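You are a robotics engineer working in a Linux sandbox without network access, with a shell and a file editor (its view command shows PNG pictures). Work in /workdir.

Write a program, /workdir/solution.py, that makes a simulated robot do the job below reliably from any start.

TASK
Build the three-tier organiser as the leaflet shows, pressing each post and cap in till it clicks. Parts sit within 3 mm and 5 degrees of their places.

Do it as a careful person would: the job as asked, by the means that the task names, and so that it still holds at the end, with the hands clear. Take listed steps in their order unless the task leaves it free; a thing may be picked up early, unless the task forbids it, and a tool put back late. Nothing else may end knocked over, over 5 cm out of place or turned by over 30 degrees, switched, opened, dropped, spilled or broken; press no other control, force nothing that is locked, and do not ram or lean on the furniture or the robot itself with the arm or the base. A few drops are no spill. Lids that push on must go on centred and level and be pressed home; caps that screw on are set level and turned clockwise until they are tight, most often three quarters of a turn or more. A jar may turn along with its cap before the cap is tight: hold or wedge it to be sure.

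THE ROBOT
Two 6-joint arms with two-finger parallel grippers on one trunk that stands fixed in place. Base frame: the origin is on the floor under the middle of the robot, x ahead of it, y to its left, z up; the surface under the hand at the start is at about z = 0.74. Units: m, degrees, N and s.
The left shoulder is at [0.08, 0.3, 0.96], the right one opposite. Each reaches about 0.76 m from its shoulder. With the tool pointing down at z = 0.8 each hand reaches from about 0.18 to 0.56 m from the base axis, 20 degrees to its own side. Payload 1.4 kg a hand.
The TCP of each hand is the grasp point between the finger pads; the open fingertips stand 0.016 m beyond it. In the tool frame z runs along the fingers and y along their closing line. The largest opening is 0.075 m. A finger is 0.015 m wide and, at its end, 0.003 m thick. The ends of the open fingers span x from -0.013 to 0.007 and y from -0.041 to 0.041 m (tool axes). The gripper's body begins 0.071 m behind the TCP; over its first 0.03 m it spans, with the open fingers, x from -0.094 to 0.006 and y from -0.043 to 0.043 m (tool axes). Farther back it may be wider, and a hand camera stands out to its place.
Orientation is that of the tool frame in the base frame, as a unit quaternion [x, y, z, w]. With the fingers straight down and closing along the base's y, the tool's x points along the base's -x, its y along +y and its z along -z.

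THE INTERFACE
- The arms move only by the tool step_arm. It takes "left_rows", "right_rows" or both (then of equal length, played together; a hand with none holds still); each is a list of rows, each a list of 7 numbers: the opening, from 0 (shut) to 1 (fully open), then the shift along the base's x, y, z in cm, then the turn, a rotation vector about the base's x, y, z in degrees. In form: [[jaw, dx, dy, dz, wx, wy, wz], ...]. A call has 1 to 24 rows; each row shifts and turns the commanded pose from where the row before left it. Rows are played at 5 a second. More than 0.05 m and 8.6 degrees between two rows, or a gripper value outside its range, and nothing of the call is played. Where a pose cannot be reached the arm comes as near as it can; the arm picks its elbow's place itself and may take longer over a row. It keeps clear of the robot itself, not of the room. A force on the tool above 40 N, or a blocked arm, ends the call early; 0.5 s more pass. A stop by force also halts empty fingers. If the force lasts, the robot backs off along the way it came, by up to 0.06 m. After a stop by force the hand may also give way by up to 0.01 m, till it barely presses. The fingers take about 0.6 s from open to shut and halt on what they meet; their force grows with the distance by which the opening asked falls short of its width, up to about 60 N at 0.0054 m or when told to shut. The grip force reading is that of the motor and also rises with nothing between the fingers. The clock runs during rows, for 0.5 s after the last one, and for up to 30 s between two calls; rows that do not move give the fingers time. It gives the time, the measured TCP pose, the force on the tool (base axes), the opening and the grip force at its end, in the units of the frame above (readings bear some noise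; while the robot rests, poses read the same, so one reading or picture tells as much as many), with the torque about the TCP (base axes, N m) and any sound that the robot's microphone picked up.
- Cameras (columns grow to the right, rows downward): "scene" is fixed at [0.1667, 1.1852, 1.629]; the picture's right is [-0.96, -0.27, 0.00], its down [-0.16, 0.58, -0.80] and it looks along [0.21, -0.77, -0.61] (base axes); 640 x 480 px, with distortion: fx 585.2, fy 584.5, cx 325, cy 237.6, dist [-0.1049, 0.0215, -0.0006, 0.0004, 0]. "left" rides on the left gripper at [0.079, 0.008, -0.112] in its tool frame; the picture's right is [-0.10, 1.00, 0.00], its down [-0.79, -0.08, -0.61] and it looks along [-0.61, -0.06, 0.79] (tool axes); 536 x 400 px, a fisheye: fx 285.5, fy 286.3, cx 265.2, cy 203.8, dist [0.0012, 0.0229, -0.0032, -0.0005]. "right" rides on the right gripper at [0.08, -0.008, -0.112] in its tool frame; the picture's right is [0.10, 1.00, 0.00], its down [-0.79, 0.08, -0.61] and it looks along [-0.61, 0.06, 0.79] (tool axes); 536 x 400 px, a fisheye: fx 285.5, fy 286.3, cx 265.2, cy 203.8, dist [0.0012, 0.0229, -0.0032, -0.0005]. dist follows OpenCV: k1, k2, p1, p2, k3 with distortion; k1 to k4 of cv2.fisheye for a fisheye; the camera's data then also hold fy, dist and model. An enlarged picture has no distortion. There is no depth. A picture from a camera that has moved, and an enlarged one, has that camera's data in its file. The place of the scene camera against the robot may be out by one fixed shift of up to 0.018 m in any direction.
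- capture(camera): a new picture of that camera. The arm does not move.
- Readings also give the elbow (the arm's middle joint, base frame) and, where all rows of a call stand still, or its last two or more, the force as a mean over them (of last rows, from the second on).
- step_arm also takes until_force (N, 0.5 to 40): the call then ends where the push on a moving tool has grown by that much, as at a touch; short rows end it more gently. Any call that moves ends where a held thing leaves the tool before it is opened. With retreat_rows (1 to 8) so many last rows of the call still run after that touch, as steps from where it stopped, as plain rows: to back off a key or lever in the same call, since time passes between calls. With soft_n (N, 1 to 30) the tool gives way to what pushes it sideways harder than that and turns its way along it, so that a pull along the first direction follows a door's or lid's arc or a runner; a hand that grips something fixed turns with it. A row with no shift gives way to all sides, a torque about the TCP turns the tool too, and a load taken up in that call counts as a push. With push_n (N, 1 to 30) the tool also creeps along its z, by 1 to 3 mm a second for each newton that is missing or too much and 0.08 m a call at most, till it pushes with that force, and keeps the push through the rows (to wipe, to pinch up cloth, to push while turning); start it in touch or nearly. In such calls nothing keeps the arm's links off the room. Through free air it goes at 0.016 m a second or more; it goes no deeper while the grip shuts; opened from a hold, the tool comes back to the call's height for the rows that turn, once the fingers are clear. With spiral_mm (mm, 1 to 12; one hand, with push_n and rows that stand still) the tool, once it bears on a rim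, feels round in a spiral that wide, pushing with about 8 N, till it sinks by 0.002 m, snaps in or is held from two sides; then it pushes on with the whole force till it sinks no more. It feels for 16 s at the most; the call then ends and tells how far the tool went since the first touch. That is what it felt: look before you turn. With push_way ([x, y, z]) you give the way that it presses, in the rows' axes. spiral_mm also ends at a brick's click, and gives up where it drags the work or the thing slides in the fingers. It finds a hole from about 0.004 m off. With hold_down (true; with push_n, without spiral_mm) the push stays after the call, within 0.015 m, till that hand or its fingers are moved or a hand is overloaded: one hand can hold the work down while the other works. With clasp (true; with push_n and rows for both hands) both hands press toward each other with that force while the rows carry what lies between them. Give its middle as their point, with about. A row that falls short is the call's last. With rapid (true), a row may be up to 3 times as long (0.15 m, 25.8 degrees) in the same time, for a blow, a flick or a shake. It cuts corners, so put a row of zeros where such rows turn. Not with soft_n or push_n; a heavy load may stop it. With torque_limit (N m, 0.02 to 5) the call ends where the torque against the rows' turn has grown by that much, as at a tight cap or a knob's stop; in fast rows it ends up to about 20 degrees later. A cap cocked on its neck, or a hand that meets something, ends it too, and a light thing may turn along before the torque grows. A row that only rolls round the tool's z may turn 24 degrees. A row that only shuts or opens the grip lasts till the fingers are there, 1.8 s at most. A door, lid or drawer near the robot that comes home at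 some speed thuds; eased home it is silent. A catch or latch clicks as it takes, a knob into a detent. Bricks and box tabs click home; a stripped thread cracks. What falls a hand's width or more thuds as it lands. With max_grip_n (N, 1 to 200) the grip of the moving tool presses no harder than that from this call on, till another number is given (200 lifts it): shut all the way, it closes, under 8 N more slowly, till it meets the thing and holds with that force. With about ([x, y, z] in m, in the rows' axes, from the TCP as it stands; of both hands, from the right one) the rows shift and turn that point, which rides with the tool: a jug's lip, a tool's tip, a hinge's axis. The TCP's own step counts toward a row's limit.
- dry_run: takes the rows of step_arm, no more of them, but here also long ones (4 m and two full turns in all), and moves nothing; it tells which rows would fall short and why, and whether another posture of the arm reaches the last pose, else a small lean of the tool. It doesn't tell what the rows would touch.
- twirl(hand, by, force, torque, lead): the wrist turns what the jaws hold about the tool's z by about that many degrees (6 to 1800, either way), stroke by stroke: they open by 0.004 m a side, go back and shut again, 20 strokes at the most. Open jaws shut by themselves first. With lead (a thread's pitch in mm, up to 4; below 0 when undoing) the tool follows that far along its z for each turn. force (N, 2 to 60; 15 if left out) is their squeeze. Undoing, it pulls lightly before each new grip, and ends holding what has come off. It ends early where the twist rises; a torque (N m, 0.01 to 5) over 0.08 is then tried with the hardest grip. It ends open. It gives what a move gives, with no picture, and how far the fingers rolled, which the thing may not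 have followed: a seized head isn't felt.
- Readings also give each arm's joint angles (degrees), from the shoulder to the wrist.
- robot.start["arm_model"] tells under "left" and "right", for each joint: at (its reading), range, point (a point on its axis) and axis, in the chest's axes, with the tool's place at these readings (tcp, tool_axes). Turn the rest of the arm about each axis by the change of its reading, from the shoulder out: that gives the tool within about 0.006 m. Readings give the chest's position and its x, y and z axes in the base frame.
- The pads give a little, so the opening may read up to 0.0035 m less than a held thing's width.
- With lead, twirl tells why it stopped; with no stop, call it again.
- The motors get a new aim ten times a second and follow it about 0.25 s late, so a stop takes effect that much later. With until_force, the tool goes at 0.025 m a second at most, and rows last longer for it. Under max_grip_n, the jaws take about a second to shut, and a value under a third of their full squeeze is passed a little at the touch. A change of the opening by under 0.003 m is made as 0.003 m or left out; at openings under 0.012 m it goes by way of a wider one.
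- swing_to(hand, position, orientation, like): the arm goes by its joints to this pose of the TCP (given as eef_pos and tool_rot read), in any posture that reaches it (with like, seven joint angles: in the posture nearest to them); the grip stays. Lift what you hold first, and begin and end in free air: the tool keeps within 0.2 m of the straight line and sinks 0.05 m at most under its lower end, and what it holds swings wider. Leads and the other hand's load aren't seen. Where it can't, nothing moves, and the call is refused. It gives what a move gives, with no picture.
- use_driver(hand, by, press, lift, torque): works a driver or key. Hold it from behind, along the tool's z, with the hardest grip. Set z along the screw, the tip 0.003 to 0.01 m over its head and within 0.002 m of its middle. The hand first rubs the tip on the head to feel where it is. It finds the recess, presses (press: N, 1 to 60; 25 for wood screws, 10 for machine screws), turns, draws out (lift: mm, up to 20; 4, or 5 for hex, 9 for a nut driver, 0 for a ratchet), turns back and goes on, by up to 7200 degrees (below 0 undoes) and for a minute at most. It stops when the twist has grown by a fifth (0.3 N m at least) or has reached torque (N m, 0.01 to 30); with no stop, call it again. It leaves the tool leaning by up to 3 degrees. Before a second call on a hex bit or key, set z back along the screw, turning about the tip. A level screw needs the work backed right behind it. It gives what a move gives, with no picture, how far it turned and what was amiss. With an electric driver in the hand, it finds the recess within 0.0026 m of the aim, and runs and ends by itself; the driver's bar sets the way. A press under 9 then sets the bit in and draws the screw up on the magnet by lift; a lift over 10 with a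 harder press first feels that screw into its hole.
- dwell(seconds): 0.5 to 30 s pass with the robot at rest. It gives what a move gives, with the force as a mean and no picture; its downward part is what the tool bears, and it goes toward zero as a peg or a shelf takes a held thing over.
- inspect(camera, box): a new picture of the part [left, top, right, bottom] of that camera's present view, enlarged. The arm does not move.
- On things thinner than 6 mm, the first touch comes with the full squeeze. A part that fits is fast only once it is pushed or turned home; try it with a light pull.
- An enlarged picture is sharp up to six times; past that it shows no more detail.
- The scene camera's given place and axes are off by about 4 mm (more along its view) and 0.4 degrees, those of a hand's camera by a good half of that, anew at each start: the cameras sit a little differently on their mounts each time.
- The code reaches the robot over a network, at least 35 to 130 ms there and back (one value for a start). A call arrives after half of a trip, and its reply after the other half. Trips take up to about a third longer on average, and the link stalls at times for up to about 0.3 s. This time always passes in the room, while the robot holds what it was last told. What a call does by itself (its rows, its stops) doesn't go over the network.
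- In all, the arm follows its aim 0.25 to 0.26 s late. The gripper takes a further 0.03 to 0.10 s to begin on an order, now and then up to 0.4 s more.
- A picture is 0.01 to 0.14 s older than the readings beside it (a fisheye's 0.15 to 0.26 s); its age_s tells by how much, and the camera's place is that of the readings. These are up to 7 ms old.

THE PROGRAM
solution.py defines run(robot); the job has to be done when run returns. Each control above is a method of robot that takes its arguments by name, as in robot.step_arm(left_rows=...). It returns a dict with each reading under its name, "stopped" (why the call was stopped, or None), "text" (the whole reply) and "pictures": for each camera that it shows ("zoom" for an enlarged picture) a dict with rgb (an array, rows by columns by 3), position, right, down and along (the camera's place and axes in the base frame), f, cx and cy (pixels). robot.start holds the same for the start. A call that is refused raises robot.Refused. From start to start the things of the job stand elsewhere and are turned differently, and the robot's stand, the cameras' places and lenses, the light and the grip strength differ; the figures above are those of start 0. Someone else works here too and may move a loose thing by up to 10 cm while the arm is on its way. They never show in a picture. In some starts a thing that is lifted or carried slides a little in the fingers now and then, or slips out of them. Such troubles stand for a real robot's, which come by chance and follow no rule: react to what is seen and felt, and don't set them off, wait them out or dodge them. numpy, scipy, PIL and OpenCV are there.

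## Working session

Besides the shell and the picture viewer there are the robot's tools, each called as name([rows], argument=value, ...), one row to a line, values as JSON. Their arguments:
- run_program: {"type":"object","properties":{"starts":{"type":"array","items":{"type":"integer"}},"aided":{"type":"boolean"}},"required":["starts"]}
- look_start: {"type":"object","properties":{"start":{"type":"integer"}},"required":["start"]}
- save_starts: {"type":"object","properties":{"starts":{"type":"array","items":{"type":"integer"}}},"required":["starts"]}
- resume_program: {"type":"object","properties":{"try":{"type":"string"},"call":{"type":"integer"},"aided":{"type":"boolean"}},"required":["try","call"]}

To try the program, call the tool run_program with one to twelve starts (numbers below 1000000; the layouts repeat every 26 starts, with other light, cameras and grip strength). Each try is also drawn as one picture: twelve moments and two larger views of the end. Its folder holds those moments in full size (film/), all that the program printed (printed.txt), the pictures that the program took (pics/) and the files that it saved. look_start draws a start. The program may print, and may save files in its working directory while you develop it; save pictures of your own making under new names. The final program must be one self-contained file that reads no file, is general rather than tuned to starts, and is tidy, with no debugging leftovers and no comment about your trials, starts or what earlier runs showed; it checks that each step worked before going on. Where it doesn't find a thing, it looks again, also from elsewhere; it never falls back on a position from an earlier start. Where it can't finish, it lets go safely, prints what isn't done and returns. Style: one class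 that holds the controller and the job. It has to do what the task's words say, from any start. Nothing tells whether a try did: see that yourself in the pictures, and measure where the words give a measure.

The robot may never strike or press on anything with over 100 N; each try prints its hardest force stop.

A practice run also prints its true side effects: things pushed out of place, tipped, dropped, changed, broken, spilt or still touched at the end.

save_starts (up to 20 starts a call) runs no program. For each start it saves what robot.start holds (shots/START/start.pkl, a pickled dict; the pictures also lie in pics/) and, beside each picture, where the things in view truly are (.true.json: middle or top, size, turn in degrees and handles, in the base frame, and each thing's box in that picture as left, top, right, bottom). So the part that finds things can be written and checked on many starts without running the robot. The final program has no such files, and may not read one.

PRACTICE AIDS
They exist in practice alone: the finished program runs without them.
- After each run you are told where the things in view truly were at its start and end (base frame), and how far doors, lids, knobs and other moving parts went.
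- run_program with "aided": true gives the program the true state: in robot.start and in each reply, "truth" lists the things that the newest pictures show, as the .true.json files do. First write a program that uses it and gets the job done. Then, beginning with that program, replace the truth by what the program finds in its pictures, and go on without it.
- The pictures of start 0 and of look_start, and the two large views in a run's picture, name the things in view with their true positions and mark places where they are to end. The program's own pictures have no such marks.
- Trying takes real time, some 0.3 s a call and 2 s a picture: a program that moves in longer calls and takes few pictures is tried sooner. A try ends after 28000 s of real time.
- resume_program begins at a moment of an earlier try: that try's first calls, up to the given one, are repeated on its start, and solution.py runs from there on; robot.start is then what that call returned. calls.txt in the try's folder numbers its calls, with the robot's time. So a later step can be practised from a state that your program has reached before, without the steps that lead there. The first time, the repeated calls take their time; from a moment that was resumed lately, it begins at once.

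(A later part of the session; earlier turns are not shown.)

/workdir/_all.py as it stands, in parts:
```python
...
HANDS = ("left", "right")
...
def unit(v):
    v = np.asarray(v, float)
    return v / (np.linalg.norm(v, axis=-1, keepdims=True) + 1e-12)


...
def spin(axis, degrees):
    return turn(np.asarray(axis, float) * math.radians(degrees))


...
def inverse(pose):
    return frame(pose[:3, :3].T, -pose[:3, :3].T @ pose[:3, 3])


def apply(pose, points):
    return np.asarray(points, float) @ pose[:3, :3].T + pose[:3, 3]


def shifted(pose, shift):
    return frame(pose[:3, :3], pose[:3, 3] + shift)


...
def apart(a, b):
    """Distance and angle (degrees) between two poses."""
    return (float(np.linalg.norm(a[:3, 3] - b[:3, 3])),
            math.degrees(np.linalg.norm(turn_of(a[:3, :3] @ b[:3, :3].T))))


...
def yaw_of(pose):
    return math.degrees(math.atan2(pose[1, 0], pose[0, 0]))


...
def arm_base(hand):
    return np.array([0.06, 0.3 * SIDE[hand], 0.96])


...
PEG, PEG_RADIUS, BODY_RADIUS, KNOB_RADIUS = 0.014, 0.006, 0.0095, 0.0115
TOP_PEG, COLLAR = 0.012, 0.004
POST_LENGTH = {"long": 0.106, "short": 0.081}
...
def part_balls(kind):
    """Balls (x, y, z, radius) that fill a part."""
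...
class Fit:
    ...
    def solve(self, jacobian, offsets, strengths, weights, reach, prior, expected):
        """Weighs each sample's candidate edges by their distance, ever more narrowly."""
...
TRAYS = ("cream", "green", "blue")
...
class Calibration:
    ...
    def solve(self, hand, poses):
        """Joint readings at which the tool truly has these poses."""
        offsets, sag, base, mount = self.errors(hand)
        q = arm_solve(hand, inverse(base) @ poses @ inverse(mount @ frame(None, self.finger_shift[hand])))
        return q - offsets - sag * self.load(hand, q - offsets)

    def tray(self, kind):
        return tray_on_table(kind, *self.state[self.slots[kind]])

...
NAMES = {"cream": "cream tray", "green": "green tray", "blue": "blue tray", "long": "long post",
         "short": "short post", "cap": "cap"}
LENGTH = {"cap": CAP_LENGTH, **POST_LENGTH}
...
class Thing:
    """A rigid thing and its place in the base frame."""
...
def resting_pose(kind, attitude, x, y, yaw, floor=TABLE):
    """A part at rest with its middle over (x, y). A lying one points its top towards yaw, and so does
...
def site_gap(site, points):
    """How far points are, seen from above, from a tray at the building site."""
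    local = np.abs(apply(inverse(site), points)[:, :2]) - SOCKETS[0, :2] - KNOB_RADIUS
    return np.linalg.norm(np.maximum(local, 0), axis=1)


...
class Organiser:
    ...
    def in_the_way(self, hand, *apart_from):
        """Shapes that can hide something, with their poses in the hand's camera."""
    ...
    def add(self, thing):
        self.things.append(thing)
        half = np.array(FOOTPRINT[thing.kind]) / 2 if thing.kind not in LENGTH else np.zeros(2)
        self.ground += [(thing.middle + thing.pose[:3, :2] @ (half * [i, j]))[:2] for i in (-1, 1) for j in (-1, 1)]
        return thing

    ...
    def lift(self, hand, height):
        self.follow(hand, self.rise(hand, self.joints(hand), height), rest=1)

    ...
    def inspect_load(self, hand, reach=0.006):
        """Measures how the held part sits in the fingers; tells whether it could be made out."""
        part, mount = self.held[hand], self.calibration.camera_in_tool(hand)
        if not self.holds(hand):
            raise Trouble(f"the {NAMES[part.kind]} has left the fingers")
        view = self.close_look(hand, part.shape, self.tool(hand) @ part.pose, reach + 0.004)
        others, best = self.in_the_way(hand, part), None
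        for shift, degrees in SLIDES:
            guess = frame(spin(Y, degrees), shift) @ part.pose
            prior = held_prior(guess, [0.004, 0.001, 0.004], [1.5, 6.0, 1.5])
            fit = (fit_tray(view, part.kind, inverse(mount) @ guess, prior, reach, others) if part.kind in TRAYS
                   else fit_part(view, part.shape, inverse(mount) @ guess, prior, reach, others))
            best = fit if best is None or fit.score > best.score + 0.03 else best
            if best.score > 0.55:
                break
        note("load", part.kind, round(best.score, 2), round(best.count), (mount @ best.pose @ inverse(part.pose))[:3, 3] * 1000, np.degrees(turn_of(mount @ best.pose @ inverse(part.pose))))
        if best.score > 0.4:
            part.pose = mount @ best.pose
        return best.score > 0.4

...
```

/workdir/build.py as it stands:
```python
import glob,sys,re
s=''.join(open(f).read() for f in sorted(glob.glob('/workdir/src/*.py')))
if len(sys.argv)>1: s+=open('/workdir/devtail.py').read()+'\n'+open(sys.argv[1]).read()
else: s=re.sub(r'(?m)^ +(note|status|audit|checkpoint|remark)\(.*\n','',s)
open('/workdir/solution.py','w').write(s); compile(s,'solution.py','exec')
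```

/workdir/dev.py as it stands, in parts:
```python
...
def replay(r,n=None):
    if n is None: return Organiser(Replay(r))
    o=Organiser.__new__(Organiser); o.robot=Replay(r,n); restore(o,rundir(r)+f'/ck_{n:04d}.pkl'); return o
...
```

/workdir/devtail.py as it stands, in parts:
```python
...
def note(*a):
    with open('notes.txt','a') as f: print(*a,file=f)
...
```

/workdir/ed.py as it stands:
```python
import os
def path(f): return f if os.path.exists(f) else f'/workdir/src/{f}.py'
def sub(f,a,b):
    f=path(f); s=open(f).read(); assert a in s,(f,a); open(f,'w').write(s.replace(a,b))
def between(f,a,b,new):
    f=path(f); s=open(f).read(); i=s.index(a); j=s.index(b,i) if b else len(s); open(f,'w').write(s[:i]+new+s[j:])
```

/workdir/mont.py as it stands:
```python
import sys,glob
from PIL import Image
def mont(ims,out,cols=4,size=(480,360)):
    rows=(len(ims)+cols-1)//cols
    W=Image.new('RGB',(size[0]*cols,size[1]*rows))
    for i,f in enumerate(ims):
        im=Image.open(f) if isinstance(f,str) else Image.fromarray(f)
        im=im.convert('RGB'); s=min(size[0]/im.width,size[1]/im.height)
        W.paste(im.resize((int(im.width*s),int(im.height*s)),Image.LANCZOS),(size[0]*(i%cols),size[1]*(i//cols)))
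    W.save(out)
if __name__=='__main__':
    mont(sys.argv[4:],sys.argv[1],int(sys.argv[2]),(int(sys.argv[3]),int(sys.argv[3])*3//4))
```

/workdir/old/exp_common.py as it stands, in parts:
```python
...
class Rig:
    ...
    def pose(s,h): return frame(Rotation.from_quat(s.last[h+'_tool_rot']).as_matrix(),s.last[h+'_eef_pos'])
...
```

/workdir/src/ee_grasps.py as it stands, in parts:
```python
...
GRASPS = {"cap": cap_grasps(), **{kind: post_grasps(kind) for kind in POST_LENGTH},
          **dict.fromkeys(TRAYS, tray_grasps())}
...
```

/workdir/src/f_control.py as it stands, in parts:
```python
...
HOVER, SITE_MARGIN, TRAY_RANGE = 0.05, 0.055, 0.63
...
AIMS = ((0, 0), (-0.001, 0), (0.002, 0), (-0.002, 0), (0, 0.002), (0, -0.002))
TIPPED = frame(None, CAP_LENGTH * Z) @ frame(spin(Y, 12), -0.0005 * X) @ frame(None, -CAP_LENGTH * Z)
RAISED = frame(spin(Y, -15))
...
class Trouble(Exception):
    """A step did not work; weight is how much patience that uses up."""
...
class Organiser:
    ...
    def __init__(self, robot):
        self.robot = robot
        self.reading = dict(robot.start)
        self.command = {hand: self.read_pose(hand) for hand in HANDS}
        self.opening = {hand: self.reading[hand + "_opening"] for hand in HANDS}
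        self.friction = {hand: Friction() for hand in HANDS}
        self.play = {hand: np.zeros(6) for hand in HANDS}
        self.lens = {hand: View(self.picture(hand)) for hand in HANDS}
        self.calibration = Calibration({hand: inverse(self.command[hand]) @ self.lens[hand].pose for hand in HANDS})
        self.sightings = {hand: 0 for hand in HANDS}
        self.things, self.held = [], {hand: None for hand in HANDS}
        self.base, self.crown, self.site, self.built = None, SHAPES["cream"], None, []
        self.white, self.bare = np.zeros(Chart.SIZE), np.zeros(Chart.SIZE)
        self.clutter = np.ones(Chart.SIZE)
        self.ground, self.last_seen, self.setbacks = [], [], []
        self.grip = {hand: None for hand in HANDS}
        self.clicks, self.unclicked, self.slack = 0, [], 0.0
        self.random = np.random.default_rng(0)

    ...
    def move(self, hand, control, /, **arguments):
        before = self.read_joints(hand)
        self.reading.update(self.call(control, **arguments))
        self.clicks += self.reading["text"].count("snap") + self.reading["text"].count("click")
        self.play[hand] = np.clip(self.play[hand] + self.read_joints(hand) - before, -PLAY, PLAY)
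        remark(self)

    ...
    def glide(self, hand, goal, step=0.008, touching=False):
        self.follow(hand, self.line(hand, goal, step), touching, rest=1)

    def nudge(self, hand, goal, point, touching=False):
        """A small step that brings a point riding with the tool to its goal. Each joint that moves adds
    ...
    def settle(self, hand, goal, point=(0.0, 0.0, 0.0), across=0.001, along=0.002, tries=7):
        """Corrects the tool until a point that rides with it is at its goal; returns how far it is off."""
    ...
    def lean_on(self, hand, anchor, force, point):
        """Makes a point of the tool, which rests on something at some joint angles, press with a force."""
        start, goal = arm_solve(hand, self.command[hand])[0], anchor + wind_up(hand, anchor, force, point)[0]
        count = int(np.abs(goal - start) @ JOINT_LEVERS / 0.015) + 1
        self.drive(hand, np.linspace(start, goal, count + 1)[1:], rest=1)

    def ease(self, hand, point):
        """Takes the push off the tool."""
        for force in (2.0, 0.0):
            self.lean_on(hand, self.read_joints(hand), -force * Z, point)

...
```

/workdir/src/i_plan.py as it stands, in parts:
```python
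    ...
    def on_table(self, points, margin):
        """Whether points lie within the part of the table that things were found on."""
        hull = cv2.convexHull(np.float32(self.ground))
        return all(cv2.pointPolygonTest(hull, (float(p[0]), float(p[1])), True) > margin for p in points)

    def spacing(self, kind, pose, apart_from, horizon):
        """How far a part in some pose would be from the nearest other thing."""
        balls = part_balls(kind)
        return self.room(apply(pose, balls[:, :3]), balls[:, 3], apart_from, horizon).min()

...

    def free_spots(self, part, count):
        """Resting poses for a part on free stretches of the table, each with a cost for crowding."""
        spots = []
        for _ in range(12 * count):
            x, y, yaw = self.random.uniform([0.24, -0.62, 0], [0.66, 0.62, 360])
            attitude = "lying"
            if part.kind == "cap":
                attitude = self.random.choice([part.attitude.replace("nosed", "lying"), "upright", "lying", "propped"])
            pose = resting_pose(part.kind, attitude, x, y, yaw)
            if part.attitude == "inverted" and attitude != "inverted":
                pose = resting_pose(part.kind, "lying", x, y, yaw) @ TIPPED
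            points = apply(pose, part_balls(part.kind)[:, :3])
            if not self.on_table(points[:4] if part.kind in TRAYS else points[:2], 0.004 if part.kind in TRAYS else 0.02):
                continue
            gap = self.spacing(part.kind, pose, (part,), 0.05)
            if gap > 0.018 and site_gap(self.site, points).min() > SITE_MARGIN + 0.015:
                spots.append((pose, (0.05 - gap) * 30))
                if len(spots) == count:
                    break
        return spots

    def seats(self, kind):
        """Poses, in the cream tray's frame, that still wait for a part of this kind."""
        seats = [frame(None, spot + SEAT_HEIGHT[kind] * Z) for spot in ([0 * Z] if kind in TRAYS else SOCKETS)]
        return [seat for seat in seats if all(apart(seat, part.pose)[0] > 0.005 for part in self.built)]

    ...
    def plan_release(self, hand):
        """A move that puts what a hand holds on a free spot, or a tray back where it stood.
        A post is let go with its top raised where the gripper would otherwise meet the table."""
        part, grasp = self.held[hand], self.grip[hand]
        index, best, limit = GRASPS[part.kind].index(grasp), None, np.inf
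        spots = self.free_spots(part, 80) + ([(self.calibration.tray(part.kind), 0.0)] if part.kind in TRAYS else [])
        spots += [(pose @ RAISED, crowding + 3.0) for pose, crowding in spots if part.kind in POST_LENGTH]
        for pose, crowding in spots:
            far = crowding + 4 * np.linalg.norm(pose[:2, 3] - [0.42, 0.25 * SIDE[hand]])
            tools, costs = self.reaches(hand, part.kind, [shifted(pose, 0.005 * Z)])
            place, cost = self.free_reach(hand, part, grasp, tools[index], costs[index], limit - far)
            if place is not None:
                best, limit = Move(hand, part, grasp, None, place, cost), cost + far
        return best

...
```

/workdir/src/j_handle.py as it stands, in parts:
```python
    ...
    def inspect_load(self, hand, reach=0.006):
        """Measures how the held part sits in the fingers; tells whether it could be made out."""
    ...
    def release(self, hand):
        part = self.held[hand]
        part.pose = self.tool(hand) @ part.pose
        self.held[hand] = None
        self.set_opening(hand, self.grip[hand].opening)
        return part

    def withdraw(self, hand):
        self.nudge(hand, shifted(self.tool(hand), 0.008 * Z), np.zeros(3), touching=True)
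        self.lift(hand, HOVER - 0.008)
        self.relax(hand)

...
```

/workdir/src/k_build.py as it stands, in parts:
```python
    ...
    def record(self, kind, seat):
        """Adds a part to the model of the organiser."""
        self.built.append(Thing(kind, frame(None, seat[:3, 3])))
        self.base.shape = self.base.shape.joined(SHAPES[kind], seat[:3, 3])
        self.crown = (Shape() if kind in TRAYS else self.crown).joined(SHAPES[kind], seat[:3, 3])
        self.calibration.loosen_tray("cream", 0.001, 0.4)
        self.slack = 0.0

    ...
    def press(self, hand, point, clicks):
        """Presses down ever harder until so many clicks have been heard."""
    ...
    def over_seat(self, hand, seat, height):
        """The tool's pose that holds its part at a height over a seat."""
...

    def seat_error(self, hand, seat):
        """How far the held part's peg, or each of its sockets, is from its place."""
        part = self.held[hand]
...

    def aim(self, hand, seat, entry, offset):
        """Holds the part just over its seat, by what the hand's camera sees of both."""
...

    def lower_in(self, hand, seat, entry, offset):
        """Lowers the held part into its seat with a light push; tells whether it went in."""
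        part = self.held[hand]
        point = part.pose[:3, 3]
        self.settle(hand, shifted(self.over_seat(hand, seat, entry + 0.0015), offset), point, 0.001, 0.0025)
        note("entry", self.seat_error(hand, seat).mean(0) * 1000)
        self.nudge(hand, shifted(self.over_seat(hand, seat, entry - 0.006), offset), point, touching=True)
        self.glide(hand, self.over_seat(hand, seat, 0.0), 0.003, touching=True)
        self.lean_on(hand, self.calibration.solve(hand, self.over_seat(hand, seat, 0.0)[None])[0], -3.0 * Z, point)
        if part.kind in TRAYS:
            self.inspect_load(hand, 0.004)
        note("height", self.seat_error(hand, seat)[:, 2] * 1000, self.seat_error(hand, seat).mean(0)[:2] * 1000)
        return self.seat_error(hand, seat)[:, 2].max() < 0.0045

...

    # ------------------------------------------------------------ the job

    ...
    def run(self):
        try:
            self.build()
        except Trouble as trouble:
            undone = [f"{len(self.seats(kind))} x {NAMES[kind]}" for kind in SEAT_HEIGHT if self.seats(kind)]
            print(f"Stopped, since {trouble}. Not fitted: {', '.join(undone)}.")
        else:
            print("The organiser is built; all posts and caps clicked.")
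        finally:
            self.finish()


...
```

```bash
cd /workdir && python3 - <<'E'
from ed import *
between('k_build','    def lower_in(self','    # ------------------------------------------------------------ the job','''    def is_in(self, hand, seat):
        error = self.seat_error(hand, seat)
        return error[:, 2].max() < 0.0045 and np.linalg.norm(error[:, :2], axis=1).max() < 0.008

    def bear_down(self, hand, seat):
        """Takes the held part down to its seat with a light push."""
        goal = self.over_seat(hand, seat, 0.0)
        self.glide(hand, goal, 0.003, touching=True)
        self.lean_on(hand, self.calibration.solve(hand, goal[None])[0], -3.0 * Z, self.held[hand].pose[:3, 3])

    def lower_in(self, hand, seat, entry, offset):
        """Lowers the held part into its seat; tells whether it went in."""
        part = self.held[hand]
        point = part.pose[:3, 3]
        self.settle(hand, shifted(self.over_seat(hand, seat, entry + 0.0015), offset), point, 0.001, 0.0025)
        note("entry", self.seat_error(hand, seat).mean(0) * 1000, offset * 1000)
        self.nudge(hand, shifted(self.over_seat(hand, seat, entry - 0.006), offset), point, touching=True)
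        self.bear_down(hand, seat)
        if part.kind in TRAYS:
            self.inspect_load(hand, 0.004)
        note("height", self.seat_error(hand, seat)[:, 2] * 1000, self.seat_error(hand, seat).mean(0)[:2] * 1000)
        return self.is_in(hand, seat)

    def press_home(self, hand, seat, clicks):
        """Presses the held post or cap until so many clicks have been heard; tells whether it is in its socket.
        Where it jams it is eased up and pressed anew, but not drawn out, which might lift the tray with it."""
        point = self.held[hand].pose[:3, 3]
        for attempt in range(4):
            if self.clicks >= clicks or not self.is_in(hand, seat):
                break
            with contextlib.suppress(Trouble):
                if attempt:
                    note("JAMMED")
                    self.glide(hand, self.over_seat(hand, seat, 0.006), 0.003, touching=True)
                    self.bear_down(hand, seat)
                self.press(hand, point, clicks)
                self.ease(hand, point)
                if self.clicks < clicks:
                    self.inspect_load(hand, 0.004)
        return self.clicks >= clicks or self.is_in(hand, seat)

    def aims(self, move):
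        """Offsets from a seat to enter it with. A post that is held leaning outward is aimed a little inward,
        since the wrist gives way outward as its peg lands."""
        outward = unit((move.place[:3, 3] - arm_base(move.hand)) * [1, 1, 0])
        give = np.interp(move.place[:3, 2] @ outward, [0.3, 0.65], [0, 0.0025]) * (move.part.kind in POST_LENGTH)
        return [(out - give) * outward + across * np.cross(Z, outward) for out, across in AIMS]

    def insert(self, move):
        """Brings the held part over its seat, lowers it in and, unless it is a tray, presses it till it clicks."""
        hand, part = move.hand, move.part
        planned = inverse(self.base.pose) @ move.place @ inverse(move.grasp.pose)
        seat = min(self.seats(part.kind), key=lambda s: apart(s, planned)[0])
        seat[:3, :3] = spin(Z, 180 * round(yaw_of(planned) / 180) if part.kind in TRAYS else yaw_of(planned))
        entry, corner = PEG if part.kind in POST_LENGTH else TOP_PEG, tuple(seat[:2, 3])
        for offset in self.aims(move):
            self.aim(hand, seat, entry, offset)
            clicks, home = self.clicks + self.clicks_owed.get(corner, 0) + 1, False
            with contextlib.suppress(Trouble):
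                home = self.lower_in(hand, seat, entry, offset)
                if part.kind in TRAYS or not home:
                    self.ease(hand, part.pose[:3, 3])
            if part.kind in LENGTH:
                home = self.press_home(hand, seat, clicks)
            if home:
                self.clicks_owed[corner] = max(clicks - self.clicks, 0) * (part.kind in LENGTH)
                self.release(hand)
                self.record(part.kind, seat)
                self.withdraw(hand)
                return
            note("MISSED")
            self.lift(hand, 0.025)
        raise Trouble(f"the {NAMES[part.kind]} does not go into its seat")

''')
sub('f_control','self.clicks, self.unclicked, self.slack = 0, [], 0.0','self.clicks, self.clicks_owed, self.slack = 0, {}, 0.0')
sub('k_build','''            print("The organiser is built; all posts and caps clicked.")
''','''            owed = sum(self.clicks_owed.values())
            print(f"All parts are in place, but {owed} did not click home." if owed
                  else "The organiser is built; all posts and caps clicked.")
''')
E
grep -n "alternative\|0.03 else best" src/j_handle.py; cat dev.py | head -80; cat devtail.py | head -90
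```

```text
54:            best = fit if best is None or fit.score > best.score + 0.03 else best
import glob,pickle,json,time,sys,os
_src=''.join(open(_f).read() for _f in sorted(glob.glob('/workdir/'+os.environ.get('SRC','src')+'/*.py')))+open('/workdir/devtail.py').read()
_name='/workdir/_all'+os.path.basename(os.environ.get('SRC',''))+'.py';open(_name,'w').write(_src);exec(compile(_src,_name,'exec'))
from mont import mont
def draw(v,items,scale=1,img=None):
    im=cv2.resize(v.rgb.astype(np.uint8),None,fx=scale,fy=scale,interpolation=cv2.INTER_CUBIC) if img is None else img
    for it in items:
        _,px,n,s,w=v.outline(it[0],it[1],it[3] if len(it)>3 else ())
        for p in px: cv2.circle(im,tuple(np.round(((p+0.5)*scale-0.5)*16).astype(int)),10,it[2] if len(it)>2 else (255,0,0),-1,cv2.LINE_AA,4)
    return im
def true_pose(t):
    k=KIND[t['name']]
    R=spin(Z,t['yaw'])@spin(Y,t['tilt'])
    off={'cream':0.011,'green':0.015,'blue':0.015,'long':0.053,'short':0.0405,'cap':0.0135,'holder':0.0105}[k]
    return k,frame(R,np.array(t['centre'])-R@Z*off)
def loadpic(f):
    j=json.load(open(f[:-4]+'.json')); j['rgb']=cv2.imread(f)[:,:,::-1]; return View(j)
def rundir(r):
    a,_,b=str(r).partition(':'); return glob.glob(f'/workdir/runs/{int(a):03d}_start{b or "*"}')[0]
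def loadlog(r):
    out={}
    with open(rundir(r)+'/log.pkl','rb') as f:
        while True:
            try: n,name,kw,s=pickle.load(f)
            except EOFError: return out
            out[n]=(name,kw,s)
def decoded(s):
    s=dict(s); s['pictures']={k:{**p,'rgb':cv2.imdecode(p['png'],1)} for k,p in s['pictures'].items()}; return s
class Ended(BaseException): pass
class Replay:
    """Gives back the logged replies, as long as the same calls are made."""
    class Refused(Exception): pass
    def __init__(self,r,n=None):
        self.log=loadlog(r); self.n=min(self.log) if n is None else n; self.start=decoded(self.log[self.n][2])
    def __getattr__(self,name):
        def call(**kw):
            self.n+=1
            if self.n not in self.log or self.log[self.n][0]!=name: raise Ended(self.n,name)
            return decoded(self.log[self.n][2])
        return call
def note(*a): pass
def replay(r,n=None):
    if n is None: return Organiser(Replay(r))
    o=Organiser.__new__(Organiser); o.robot=Replay(r,n); restore(o,rundir(r)+f'/ck_{n:04d}.pkl'); return o
def at(r,n,log=None,ck=None):
    """Organiser from the last checkpoint (or ck), with the readings of call n; returns it and that call's picture."""
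    log=log or loadlog(r)
    cks=sorted(glob.glob(rundir(r)+'/ck_*.pkl')); early=[c for c in cks if int(c[-8:-4])<n]
    o=Organiser.__new__(Organiser); restore(o,ck or (early[-1] if early else cks[0])); o.robot=None
    for i in sorted(log):
        if i<=n: o.reading.update({k:v for k,v in log[i][2].items() if k!='pictures'})
    p=decoded(log[n][2])['pictures']
    return o,(View(list(p.values())[0]) if p else None)
class Pictures:
    """Serves the logged pictures of one posture; zooms that were not taken are made from the wide picture."""
    class Refused(Exception): pass
    def __init__(self,log): self.log=log; self.start=decoded(log[min(log)][2]); self.n=0; self.zooms=0; self.made=0
    def capture(self,camera): return decoded(self.log[self.n][2])
    def inspect(self,camera,box):
        self.zooms+=1; n=self.n+1; best=(1e9,None); box=np.array(box)
        while n in self.log and self.log[n][0]=='inspect':
            b=np.array(self.log[n][1]['box']); d=np.abs((b[:2]+b[2:]-box[:2]-box[2:])/2).max()
            if d<best[0]: best=(d,n)
            n+=1
        if best[0]<14: return decoded(self.log[best[1]][2])
        self.made+=1
        p=decoded(self.log[self.n][2])['pictures'][camera]; v=View(p)
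        r=v.rays([box[[0,1]],box[[2,1]],box[[2,3]],box[[0,3]]]); xy=r[:,:2]/np.maximum(r[:,2:],0.2); lo,hi=xy.min(0),xy.max(0); f=536/(hi-lo).max(); c=268-f*(lo+hi)/2
        yy,xx=np.mgrid[:536,:536]; px=v.project(np.column_stack([(xx.ravel()-c[0])/f,(yy.ravel()-c[1])/f,np.ones(536*536)])).reshape(536,536,2)
        q={k:p[k] for k in('position','right','down','along')}; q.update(f=f,cx=c[0],cy=c[1],rgb=cv2.remap(p['rgb'],np.float32(px),None,cv2.INTER_CUBIC))
        return {'pictures':{'zoom':q}}
def resurvey(r,most=18,each=None):
    log=loadlog(r); o=Organiser(Pictures(log)); k=0; done=set()
    for n,(name,kw,s) in log.items():
        if name=='step_arm':
            hand='left' if 'left_rows' in kw else 'right'; before=o.read_joints(hand)
            o.reading.update({a:b for a,b in s.items() if a!='pictures'}); o.play[hand]=np.clip(o.play[hand]+o.read_joints(hand)-before,-PLAY,PLAY)
            if hand not in done: done.add(hand); o.robot.n=n; o.find_fingers(hand)
        if name=='capture':
            o.robot.n=n; o.look(kw['camera']); k+=1


# ================= development harness (not part of the final program)
import pickle, os, time, traceback, json
np.set_printoptions(precision=2, suppress=True, linewidth=170)
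KIND={'small cream tray':'cream','small green tray':'green','small blue tray':'blue','long post':'long','short post':'short','post cap':'cap','post holder':'holder'}
def note(*a):
    with open('notes.txt','a') as f: print(*a,file=f)
def strip(r):
    r=dict(r); r['pictures']={k:{a:b for a,b in p.items() if a!='rgb'} for k,p in r.get('pictures',{}).items()}; return r
class Recorder:
    def __init__(self, robot, n=0):
        self.robot, self.start, self.Refused, self.n = robot, robot.start, robot.Refused, n
        self.file=open('log.pkl','wb'); self.truth=robot.start.get('truth'); self.wait=0
        self.put('start',{},robot.start)
    def put(self,name,kw,r):
        s=strip(r)
        for k,p in r.get('pictures',{}).items(): s['pictures'][k]['png']=cv2.imencode('.png',np.ascontiguousarray(p['rgb']),[cv2.IMWRITE_PNG_COMPRESSION,1])[1]
        pickle.dump((self.n,name,kw,s),self.file); self.file.flush()
    def __getattr__(self,name):
        def call(**kw):
            t=time.time(); r=getattr(self.robot,name)(**kw); self.n+=1; self.wait+=time.time()-t
            if r.get('truth'): self.truth=r['truth']
            self.put(name,kw,r); return r
        return call
def checkpoint(o,label):
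    if not isinstance(o.robot,Recorder): return
    d={k:v for k,v in o.__dict__.items() if k!='robot'}; d['reading']=strip(d['reading'])
    d['lens']={h:lean(v) for h,v in d['lens'].items()}
    class P(pickle.Pickler):
        def reducer_override(s,obj):
            if type(obj).__name__ in ('Thing','Shape','View','Calibration','Move','Grasp','Friction'): return (dict,({'__cls':type(obj).__name__},),None,None,iter(obj.__dict__.items()))
            return NotImplemented
    with open(f'ck_{o.robot.n:04d}.pkl','wb') as f: P(f).dump(d)
    note(f'[ck {o.robot.n} t={o.reading["clock"]:.0f}]',label)
def lean(v):
    w=View.__new__(View); w.__dict__={k:x for k,x in v.__dict__.items() if k not in('rgb','tone','usable')}; return w
def revive(x,memo):
    if id(x) in memo: return memo[id(x)]
    if isinstance(x,dict):
        if '__cls' in x:
            c=globals()[x['__cls']]; o=memo[id(x)]=c.__new__(c); o.__dict__={k:revive(v,memo) for k,v in x.items() if k!='__cls'}; return o
        return {k:revive(v,memo) for k,v in x.items()}
    if isinstance(x,(list,tuple)): return type(x)(revive(v,memo) for v in x)
    return x
def restore(o,path):
    raw=pickle.load(open(path,'rb')); o.__dict__.update(dict(slack=0.0,setbacks=[])); o.__dict__.update(revive(raw,{}))
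    for v in o.lens.values(): v.usable=np.ones((v.height,v.width),np.uint8)
    for t in o.things+[t for t in o.held.values() if t]:
        [t.__dict__.setdefault(k,v) for k,v in Thing(t.kind,None).__dict__.items()]
        if t is not o.base: t.shape=SHAPES[t.kind]
    for h in HANDS:
        if o.held[h]: o.grip[h]=min(GRASPS[o.held[h].kind],key=lambda g:np.abs(g.pose-o.grip[h].pose).max()+abs(g.opening-o.grip[h].opening))
def begin(robot):
    """Organiser, restored from /workdir/resume.txt when this is a resumed try."""
    if robot.start['clock']>0:
        path=open('/workdir/resume.txt').read().strip(); o=Organiser.__new__(Organiser)
        o.robot=Recorder(robot,int(path[-8:-4])); restore(o,path); o.reading.update({k:v for k,v in robot.start.items() if k!='pictures'}); return o,True
    return Organiser(Recorder(robot)),False
def layout_truth():
    s=int(os.getcwd().split('start')[-1].split('_')[0])%26; out={}
    for c in ('scene','left','right'):
        for t in json.load(open(f'/workdir/shots/{s}/pics/000_{c}.true.json'))['things']: out[(t['name'],tuple(t['centre']))]=t
    return list(out.values())
def compare(o,truth):
    left=list(o.things); line=[]
    for t in truth:
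        k=KIND.get(t['name'])
        if not k: continue
        c=np.array(t['centre']); m=min([x for x in left if x.kind==k],key=lambda x:np.linalg.norm(x.middle[:2]-c[:2]),default=None)
        if m is None or np.linalg.norm(m.middle[:2]-c[:2])>0.03: line.append(f'MISSING {k}{c}'); continue
        left.remove(m); e=np.linalg.norm(m.middle[:2]-c[:2])*1000
        ax=spin(Z,t['yaw'])@spin(Y,t['tilt'])
        a=angle_between(ax[:,2],m.pose[:3,2]) if k in LENGTH else abs(wrap(yaw_of(m.pose)-t['yaw'],180))
        line.append(f'{k[0:2]}{e:.0f}'+(f'/ANGLE{a:.0f}' if a>5 else ''))
    print(' '.join(line),'| extra:',[(x.kind,x.attitude,x.middle[:2].round(2).tolist()) for x in left if x.kind!='holder'])
def status(o,hand,label=''):
    T,pl,ax=arm_chain(hand,o.read_joints(hand)); F=np.array(o.reading[hand+'_force']); M=np.array(o.reading[hand+'_moment'])
    tau=(np.cross(ax[0],T[0,:3,3]-pl[0])@F)+ax[0]@M
    extra=[l for l in o.reading['text'].split('\n') if not l.startswith(('left','right','chest','clock'))]
    note(label,'p',(o.tool(hand)[:3,3]*1000).round(1),'F',F,*extra)
def remark(o):
    extra=[l for l in o.reading['text'].split('\n') if not l.startswith(('left_','right_','left joints','right joints','chest','clock','stops so far')) and l.strip() and 'heard: snap'!=l.strip()]
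    if extra: note('REMARK',getattr(o.robot,'n',0),*extra)
def show(o,m):
    if not m: return 'none'
    g=m.grasp; up=inverse(g.pose)[:3,2]
    return f'{"BUILD" if m.building else "shift"} {m.part.kind} {m.hand} cost {m.cost:.1f} beta {np.degrees(np.arctan2(up[0],-up[2])):.0f} pick {o.calibration.solve(m.hand,m.pick[None])[0].round()} place {o.calibration.solve(m.hand,m.place[None])[0].round()}'
def audit(o,hand,part):
    """estimated against true place of the held part, relative to the cream tray (aided runs)"""
```

```bash
cd /workdir && python3 - <<'E'
from ed import *
sub('j_handle','''        others, best = self.in_the_way(hand, part), None
''','''        others, best, margin = self.in_the_way(hand, part), None, 0.03 if part.kind in TRAYS else 0.08
''')
sub('j_handle','best.score + 0.03 else best','best.score + margin else best')
sub('devtail.py','dict(slack=0.0,setbacks=[])','dict(slack=0.0,setbacks=[],clicks_owed={})')
E
grep -n -B1 "no room" runs/030_start73/notes.txt | head -4
cat > t57.py <<'E'
from dev import *
ck=int(sys.argv[2]); o=replay(sys.argv[1],ck)
hand=[h for h in HANDS if o.held[h]][0]
for kind in('long','short','cap'):
    o.held[hand]=Thing(kind,np.eye(4)); seen=set()
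    for g in GRASPS[kind]:
        up=inverse(g.pose)[:3,2]; b=round(np.degrees(np.arctan2(up[0],-up[2])))
        key=(b,round(g.pose[2,3],2),g.firm,round(up[1],1))
        if key in seen: continue
        seen.add(key); o.grip[hand]=g; o.held[hand].pose=inverse(g.pose)
        t=time.time(); m=o.plan_release(hand)
        slope=m and np.degrees(np.arcsin((m.place@inverse(g.pose))[2,2]))
        print(kind,key,None if not m else (round(m.cost,1),round(slope)),round(time.time()-t,1))
E
CK=$(grep -B1 "no room" runs/030_start73/notes.txt | head -1 | sed 's/\[ck \([0-9]*\).*/\1/'); python3 t57.py 30:73 $CK 2>&1 | awk '{printf "%s; ", $0} END {print ""}' | sed 's/np.float64//g' | fold -w 4000
```

```text
167-[ck 364 t=536] long
168:TROUBLE there is no room to put the long post down
169-[ck 364 t=536] long
170:TROUBLE there is no room to put the long post down
long (35, (0.08), True, (0.0)) ((0.3), 4) 1.3; long (35, (0.09), True, (0.0)) ((0.1), 4) 1.4; long (35, (0.09), False, (0.0)) ((0.0), 4) 1.5; long (42, (0.08), True, (0.0)) ((0.5), 1) 1.2; long (42, (0.09), False, (0.0)) ((0.2), 1) 0.8; long (48, (0.08), True, (0.0)) ((0.7), 1) 0.8; long (48, (0.08), False, (0.0)) ((0.0), 1) 1.0; long (48, (0.09), False, (0.0)) ((0.2), 1) 1.1; long (54, (0.08), True, (0.0)) ((0.2), 1) 1.0; long (54, (0.08), False, (0.0)) ((0.1), 1) 1.2; long (60, (0.08), True, (0.0)) ((0.1), 1) 1.0; long (60, (0.08), False, (0.0)) ((0.1), 1) 1.0; long (68, (0.08), True, (0.0)) ((0.1), 1) 0.9; long (68, (0.08), False, (0.0)) ((0.1), 1) 1.5; long (68, (0.03), False, (0.0)) ((0.5), 16) 1.5; long (68, (0.09), False, (0.0)) ((0.0), 1) 1.1; long (78, (0.08), False, (0.0)) ((0.9), 1) 1.0; long (90, (0.04), False, (0.0)) ((1.0), 16) 1.0; long (90, (0.02), False, (0.0)) ((1.6), 16) 0.7; long (90, (0.08), False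, (0.0)) ((1.7), 16) 1.2; long (105, (0.03), False, (0.0)) ((0.5), 1) 1.2; long (105, (0.02), False, (0.0)) ((1.3), 16) 1.2; long (105, (0.08), False, (0.0)) ((1.0), 1) 1.4; long (120, (0.03), False, (0.0)) ((3.0), 1) 1.3; long (130, (0.03), False, (0.0)) None 1.0; long (-52, (0.04), True, (0.0)) ((0.2), 16) 1.1; long (-52, (0.04), False, (0.0)) ((0.4), 16) 1.0; long (-52, (0.05), False, (0.0)) ((2.1), 1) 1.3; long (-60, (0.04), True, (0.0)) ((0.3), 16) 0.8; long (-60, (0.04), False, (0.0)) ((0.9), 1) 0.9; long (-68, (0.04), True, (0.0)) ((1.3), 1) 0.8; long (-68, (0.04), False, (0.0)) ((0.5), 1) 1.2; long (-68, (0.03), False, (0.0)) ((1.8), 16) 1.0; long (-68, (0.08), False, (0.0)) ((1.5), 1) 1.0; long (-68, (0.09), False, (0.0)) ((0.5), 1) 1.3; long (-78, (0.04), False, (0.0)) ((1.6), 1) 1.2; long (-90, (0.04), False, (0.0)) ((0.1), 16) 1.1; long (-90, (0.02), False, (0.0)) ((2.5), 16) 0.7; long (-90, (0.08), False, (0.0)) ((0.3), 16) 0.9; long (-105, (0.03), False, (0.0)) ((0.2), 1) 1.1; long (-105, (0.02), False, (0.0)) ((0.3), 1) 0.6; long (-105, (0.08), False, (0.0)) ((1.0), 1) 1.0; long (-120, (0.03), False, (0.0)) ((0.3), 1) 1.2; long (-128, (0.03), False, (0.0)) ((0.3), 1) 1.0; long (38, (0.1), False, (0.0)) ((1.9), 1) 1.4; long (38, (0.1), False, (-0.2)) ((0.3), 1) 1.4; long (38, (0.1), False, (0.2)) ((0.7), 1) 1.3; long (38, (0.09), False, (-0.5)) ((0.1), 1) 1.0; long (38, (0.09), False, (0.5)) ((0.1), 1) 1.3; long (45, (0.09), False, (0.0)) ((0.1), 1) 1.0; long (45, (0.09), False, (-0.2)) ((0.2), 1) 0.9; long (45, (0.09), False, (0.2)) ((0.1), 1) 0.8; long (45, (0.09), False, (-0.5)) ((0.3), 1) 0.8; long (45, (0.09), False, (0.5)) ((0.1), 1) 1.1; long (-135, (0.01), False, (0.0)) ((0.1), 1) 1.0; long (-135, (0.01), False, (-0.2)) ((0.0), 1) 1.2; long (-135, (0.01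), False, (0.2)) ((0.1), 1) 1.3; long (-135, (0.01), False, (-0.5)) ((0.1), 1) 0.9; long (-135, (0.01), False, (0.5)) ((0.2), 1) 1.2; long (-142, (0.01), False, (0.0)) ((0.4), 1) 1.2; long (-142, (0.01), False, (-0.2)) ((1.0), 1) 1.1; long (-142, (0.01), False, (0.2)) ((0.6), 1) 1.2; long (-142, (0.01), False, (-0.5)) ((0.2), 1) 1.5; long (-142, (0.01), False, (0.5)) ((0.5), 1) 1.3; long (90, (0.01), False, (0.0)) ((3.1), 1) 1.2; long (105, (0.0), False, (0.0)) ((1.3), 1) 1.0; long (120, (-0.0), False, (0.0)) ((1.5), 1) 1.1; long (-60, (0.11), False, (0.0)) ((1.4), 1) 1.1; long (-75, (0.11), False, (0.0)) ((1.3), 1) 1.2; long (-90, (0.1), False, (0.0)) ((1.0), 1) 0.9; short (35, (0.05), True, (0.0)) ((0.3), 4) 1.5; short (35, (0.06), True, (0.0)) ((0.2), 4) 1.6; short (35, (0.06), False, (0.0)) ((0.1), 4) 1.3; short (35, (0.07), False, (0.0)) ((0.1), 4) 1.3; short (42, (0.05), True, (0.0)) ((0.1), 1) 1.6; short (42, (0.06), True, (0.0)) ((0.1), 1) 1.7; short (42, (0.06), False, (0.0)) ((0.2), 1) 1.4; short (48, (0.05), True, (0.0)) ((0.2), 1) 1.5; short (48, (0.06), True, (0.0)) ((0.0), 1) 1.5; short (48, (0.06), False, (0.0)) ((0.0), 1) 1.7; short (54, (0.05), True, (0.0)) ((0.1), 1) 1.4; short (54, (0.06), True, (0.0)) ((0.3), 1) 1.4; short (
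54, (0.06), False, (0.0)) ((0.2), 1) 1.0; short (60, (0.05), True, (0.0)) ((0.3), 1) 1.4; short (60, (0.06), False, (0.0)) ((0.0), 1) 1.5; short (68, (0.05), True, (0.0)) ((0.1), 1) 1.3; short (68, (0.05), False, (0.0)) ((0.3), 1) 1.3; short (68, (0.03), False, (0.0)) ((0.8), 1) 1.6; short (68, (0.06), False, (0.0)) ((0.3), 1) 1.6; short (78, (0.05), False, (0.0)) ((0.1), 1) 1.4; short (90, (0.04), False, (0.0)) ((1.6), 1) 1.4; short (90, (0.02), False, (0.0)) ((0.6), 1) 1.3; short (90, (0.06), False, (0.0)) ((2.4), 1) 1.2; short (105, (0.03), False, (0.0)) ((1.9), 1) 1.0; short (105, (0.02), False, (0.0)) ((0.4), 1) 1.3; short (105, (0.05), False, (0.0)) ((2.8), 1) 0.9; short (120, (0.03), False, (0.0)) None 1.0; short (130, (0.03), False, (0.0)) None 1.1; short (-52, (0.04), True, (0.0)) ((2.5), 1) 1.2; short (-52, (0.04), False, (0.0)) ((0.7), 1) 1.4; short (-52, (0.05), False, (0.0)) ((0.4), 16) 1.8; short (-60, (0.04), True, (0.0)) ((0.2), 16) 1.7; short (-60, (0.04), False, (0.0)) ((0.3), 1) 1.4; short (-68, (0.04), True, (0.0)) ((1.6), 1) 1.7; short (-68, (0.04), False, (0.0)) ((0.3), 1) 1.3; short (-68, (0.03), False, (0.0)) ((1.5), 1) 1.4; short (-68, (0.06), False, (0.0)) ((1.9), 1) 1.5; short (-78, (0.04), False, (0.0)) ((2.0), 1) 1.7; short (-90, (0.04), False, (0.0)) ((2.0), 1) 1.3; short (-90, (0.02), False, (0.0)) ((0.8), 1) 1.4; short (-90, (0.06), False, (0.0)) ((0.2), 1) 1.2; short (-105, (0.03), False, (0.0)) ((0.1), 1) 1.1; short (-105, (0.02), False, (0.0)) ((0.3), 1) 1.3; short (-105, (0.05), False, (0.0)) ((1.0), 1) 1.6; short (-120, (0.03), False, (0.0)) ((0.3), 1) 1.6; short (-128, (0.03), False, (0.0)) ((0.1), 1) 1.4; short (38, (0.07), False, (0.0)) ((0.3), 1) 1.2; short (38, (0.07), False, (-0.2)) ((0.4), 1) 1.2; short (38, (0.07), False, (0.2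)) ((0.1), 1) 1.6; short (38, (0.07), False, (-0.5)) ((0.2), 1) 1.7; short (38, (0.07), False, (0.5)) ((0.0), 1) 1.3; short (45, (0.07), False, (0.0)) ((0.5), 1) 1.3; short (45, (0.07), False, (-0.2)) ((0.1), 1) 1.6; short (45, (0.07), False, (0.2)) ((0.5), 1) 1.3; short (45, (0.07), False, (-0.5)) ((0.1), 1) 1.3; short (45, (0.07), False, (0.5)) ((0.1), 1) 1.5; short (-135, (0.01), False, (0.0)) ((0.2), 1) 1.7; short (-135, (0.01), False, (-0.2)) ((0.0), 1) 1.5; short (-135, (0.01), False, (0.2)) ((0.2), 1) 1.4; short (-135, (0.01), False, (-0.5)) ((0.1), 1) 1.3; short (-135, (0.01), False, (0.5)) ((0.1), 1) 1.5; short (-142, (0.01), False, (0.0)) ((0.3), 1) 1.9; short (-142, (0.01), False, (-0.2)) ((0.0), 1) 1.5; short (-142, (0.01), False, (0.2)) ((1.6), 1) 1.6; short (-142, (0.01), False, (-0.5)) ((0.2), 1) 1.1; short (-142, (0.01), False, (0.5)) ((0.1), 1) 1.4; short (90, (0.01), False, (0.0)) ((1.1), 1) 2.0; short (105, (0.0), False, (0.0)) ((1.3), 1) 1.7; short (120, (-0.0), False, (0.0)) ((1.8), 1) 1.4; short (-60, (0.08), False, (0.0)) ((1.3), 1) 1.4; short (-75, (0.08), False, (0.0)) ((1.2), 1) 1.4; short (-90, (0.08), False, (0.0)) ((0.9), 1) 2.0; cap (0, (0.03), True, (0.0)) None 0.5; cap (12, (0.03), True, (0.0)) None 0.5; cap (24, (0.03), True, (0.0)) None 0.5; cap (34, (0.03), True, (0.0)) None 0.5; cap (42, (0.03), True, (0.0)) ((0.2), 28) 0.7; cap (50, (0.03), True, (0.0)) ((0.1), 28) 0.5; cap (58, (0.02), True, (0.0)) ((0.2), 28) 0.5; cap (90, (0.02), False, (0.0)) ((0.4), 0) 0.5; cap (132, (0.01), False, (0.0)) None 0.6; cap (137, (0.01), False, (0.0)) None 0.5; cap (150, (0.01), False, (0.0)) None 0.6; cap (180, (0.01), False, (0.0)) None 0.6; cap (-12, (0.03), True, (0.0)) None 0.5; cap (-24, (0.03), True, (0.0)) None 0.5; cap (-34, (0.03), True, (0.0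)) None 0.4; cap (-44, (0.03), True, (0.0)) ((0.0), 90) 0.5; cap (-54, (0.02), True, (0.0)) ((0.4), 90) 0.7; cap (-90, (0.02), False, (0.0)) ((0.3), 28) 0.4; cap (-145, (0.01), False, (0.0)) None 0.5; cap (-150, (0.01), False, (0.0)) None 0.4; 
```

```bash
cd /workdir && python3 - <<'E'
from ed import *
between('i_plan','    def free_spots(self','    def seats(self','''    def free_spots(self, part, count, attitude=None):
        """Resting poses for a part on free stretches of the table, each with a cost for crowding.
        A cap may be turned on the way; one that is upside down only so far that it tips onto its side."""
        spots, before = [], attitude or part.attitude
        for _ in range(12 * count):
            x, y, yaw = self.random.uniform([0.24, -0.62, 0], [0.66, 0.62, 360])
            pose = resting_pose(part.kind, "lying", x, y, yaw)
            if part.kind == "cap":
                after = self.random.choice([before.replace("nosed", "lying"), "upright", "lying", "propped"])
                tips = before == "inverted" and after != "inverted"
                pose = pose @ TIPPED if tips else resting_pose("cap", after, x, y, yaw)
            points = apply(pose, part_balls(part.kind)[:, :3])
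            corners, margin = (points[:4], 0.004) if part.kind in TRAYS else (points[:2], 0.02)
            if not self.on_table(corners, margin):
                continue
            gap = self.spacing(part.kind, pose, (part,), 0.05)
            if gap > 0.018 and site_gap(self.site, points).min() > SITE_MARGIN + 0.015:
                spots.append((pose, (0.05 - gap) * 30))
                if len(spots) == count:
                    break
        return spots

''')
sub('i_plan','''        spots = self.free_spots(part, 80) + ([(self.calibration.tray(part.kind), 0.0)] if part.kind in TRAYS else [])
        spots += [(pose @ RAISED, crowding + 3.0) for pose, crowding in spots if part.kind in POST_LENGTH]
''','''        spots = self.free_spots(part, 80, "upright")
        if part.kind in TRAYS:
            spots.append((self.calibration.tray(part.kind), 0.0))
        elif part.kind in POST_LENGTH:
            spots += [(pose @ RAISED, crowding + 3.0) for pose, crowding in spots]
        else:
            spots += [(pose, crowding + 3.0) for pose, crowding in self.free_spots(part, 40, "inverted")]
''')
sub('t57.py',"for kind in('long','short','cap'):","for kind in sys.argv[3:]:")
E
python3 t57.py 30:73 364 cap green 2>&1 | awk '{printf "%s; ", $0} END {print ""}' | sed 's/np.float64//g' | cut -c1-3000; echo; python3 t57.py 30:73 364 long short 2>&1 | grep -E "None|\(35|\(42" | sed 's/np.float64//g'; grep -n "\.attitude\|\.heading\|\.middle" src/[h-k]*.py | cut -c1-170
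```

```text
cap (0, (0.03), True, (0.0)) ((0.5), 90) 0.7; cap (12, (0.03), True, (0.0)) ((0.5), 90) 0.7; cap (24, (0.03), True, (0.0)) ((0.4), 90) 0.7; cap (34, (0.03), True, (0.0)) ((0.1), 28) 0.9; cap (42, (0.03), True, (0.0)) ((0.2), 28) 1.0; cap (50, (0.03), True, (0.0)) ((0.0), 0) 0.7; cap (58, (0.02), True, (0.0)) ((0.0), 0) 0.7; cap (90, (0.02), False, (0.0)) ((0.2), 0) 0.7; cap (132, (0.01), False, (0.0)) ((0.1), -90) 0.9; cap (137, (0.01), False, (0.0)) ((0.0), -90) 0.8; cap (150, (0.01), False, (0.0)) ((0.0), -90) 0.9; cap (180, (0.01), False, (0.0)) ((0.4), -90) 0.8; cap (-12, (0.03), True, (0.0)) ((0.0), 90) 0.8; cap (-24, (0.03), True, (0.0)) ((0.0), 90) 0.8; cap (-34, (0.03), True, (0.0)) ((0.0), 90) 0.6; cap (-44, (0.03), True, (0.0)) ((0.0), 90) 0.9; cap (-54, (0.02), True, (0.0)) ((0.0), 90) 1.4; cap (-90, (0.02), False, (0.0)) ((0.1), 0) 0.7; cap (-145, (0.01), False, (0.0)) ((0.0), -12) 0.8; cap (-150, (0.01), False, (0.0)) ((1.1), -12) 0.9; green (0, (0.02), True, (0.0)) None 0.3; green (12, (0.03), True, (0.0)) None 0.3; green (24, (0.03), True, (0.0)) None 0.2; green (34, (0.03), True, (0.0)) None 0.3; green (42, (0.03), True, (0.0)) None 0.3; green (50, (0.03), True, (0.0)) None 0.3; green (-12, (0.03), True, (0.0)) None 0.2; green (-24, (0.03), True, (0.0)) None 0.3; green (-41, (0.03), False, (0.0)) None 0.3; green (-46, (0.03), False, (0.0)) None 0.2; green (-51, (0.02), False, (0.0)) None 0.3; green (-51, (0.03), False, (0.0)) None 0.2; 

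long (35, (0.08), True, (0.0)) ((0.3), 16) 1.1
long (35, (0.09), True, (0.0)) ((0.6), 1) 1.1
long (35, (0.09), False, (0.0)) ((0.4), 1) 2.1
long (42, (0.08), True, (0.0)) ((0.5), 1) 1.3
long (42, (0.09), False, (0.0)) ((0.2), 1) 0.9
long (130, (0.03), False, (0.0)) None 1.2
short (35, (0.05), True, (0.0)) ((0.2), 16) 1.7
short (35, (0.06), True, (0.0)) ((0.5), 1) 1.7
short (35, (0.06), False, (0.0)) ((0.1), 1) 1.4
short (35, (0.07), False, (0.0)) ((0.1), 1) 1.2
short (42, (0.05), True, (0.0)) ((0.1), 1) 1.2
short (42, (0.06), True, (0.0)) ((0.1), 1) 1.3
short (42, (0.06), False, (0.0)) ((0.2), 1) 1.1
short (120, (0.03), False, (0.0)) None 1.0
short (130, (0.03), False, (0.0)) None 1.0
src/i_plan.py:87:        spots, before = [], attitude or part.attitude
src/i_plan.py:196:                   for holder in self.things if holder.kind == "holder") and post.attitude == "upright"
src/j_handle.py:16:        height = np.interp(np.linalg.norm((part.middle - arm_base(hand))[:2]), [0.5, 0.7], [0.0015, 0.004])
src/j_handle.py:20:        note("relocate", part.kind, part.attitude, round(fits[0].score, 2), fits.index(fit), round(fit.score, 2), round(fit.count), ((camera @ fit.pose
src/j_handle.py:37:        self.last_seen.append(self.base.middle)
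src/k_build.py:186:                self.last_seen.append(apply(self.tool(hand), part.middle))
```

```bash
cd /workdir
python3 build.py && awk 'length>120 {print FILENAME": "FNR": "length}' solution.py | wc -l; grep -n -E '^.{121,}$' src/*.py | grep -v -E ': +(note|status|audit|checkpoint|remark)\(' | cut -c1-220; python3 -m pyflakes solution.py 2>&1 | head
```

```text
3
src/h_move.py:58:        ways = [(height, np.array([0, -back, fold, 0, 0, 0.0])) for height in (0.0, 0.04, 0.08) for back, fold in ARCHES]
src/h_move.py:59:        ways += zip(self.random.uniform(0, 0.1, 60), self.random.normal([0, -15, 0, 0, 0, 0], [18, 12, 14, 18, 18, 10], (60, 6)))
src/h_move.py:65:            path = np.clip(np.vstack([up, arch, down[::-1]]), np.min([LOW, start, goal], 0), np.max([HIGH, start, goal], 0))
python3.13: No module named pyflakes
```

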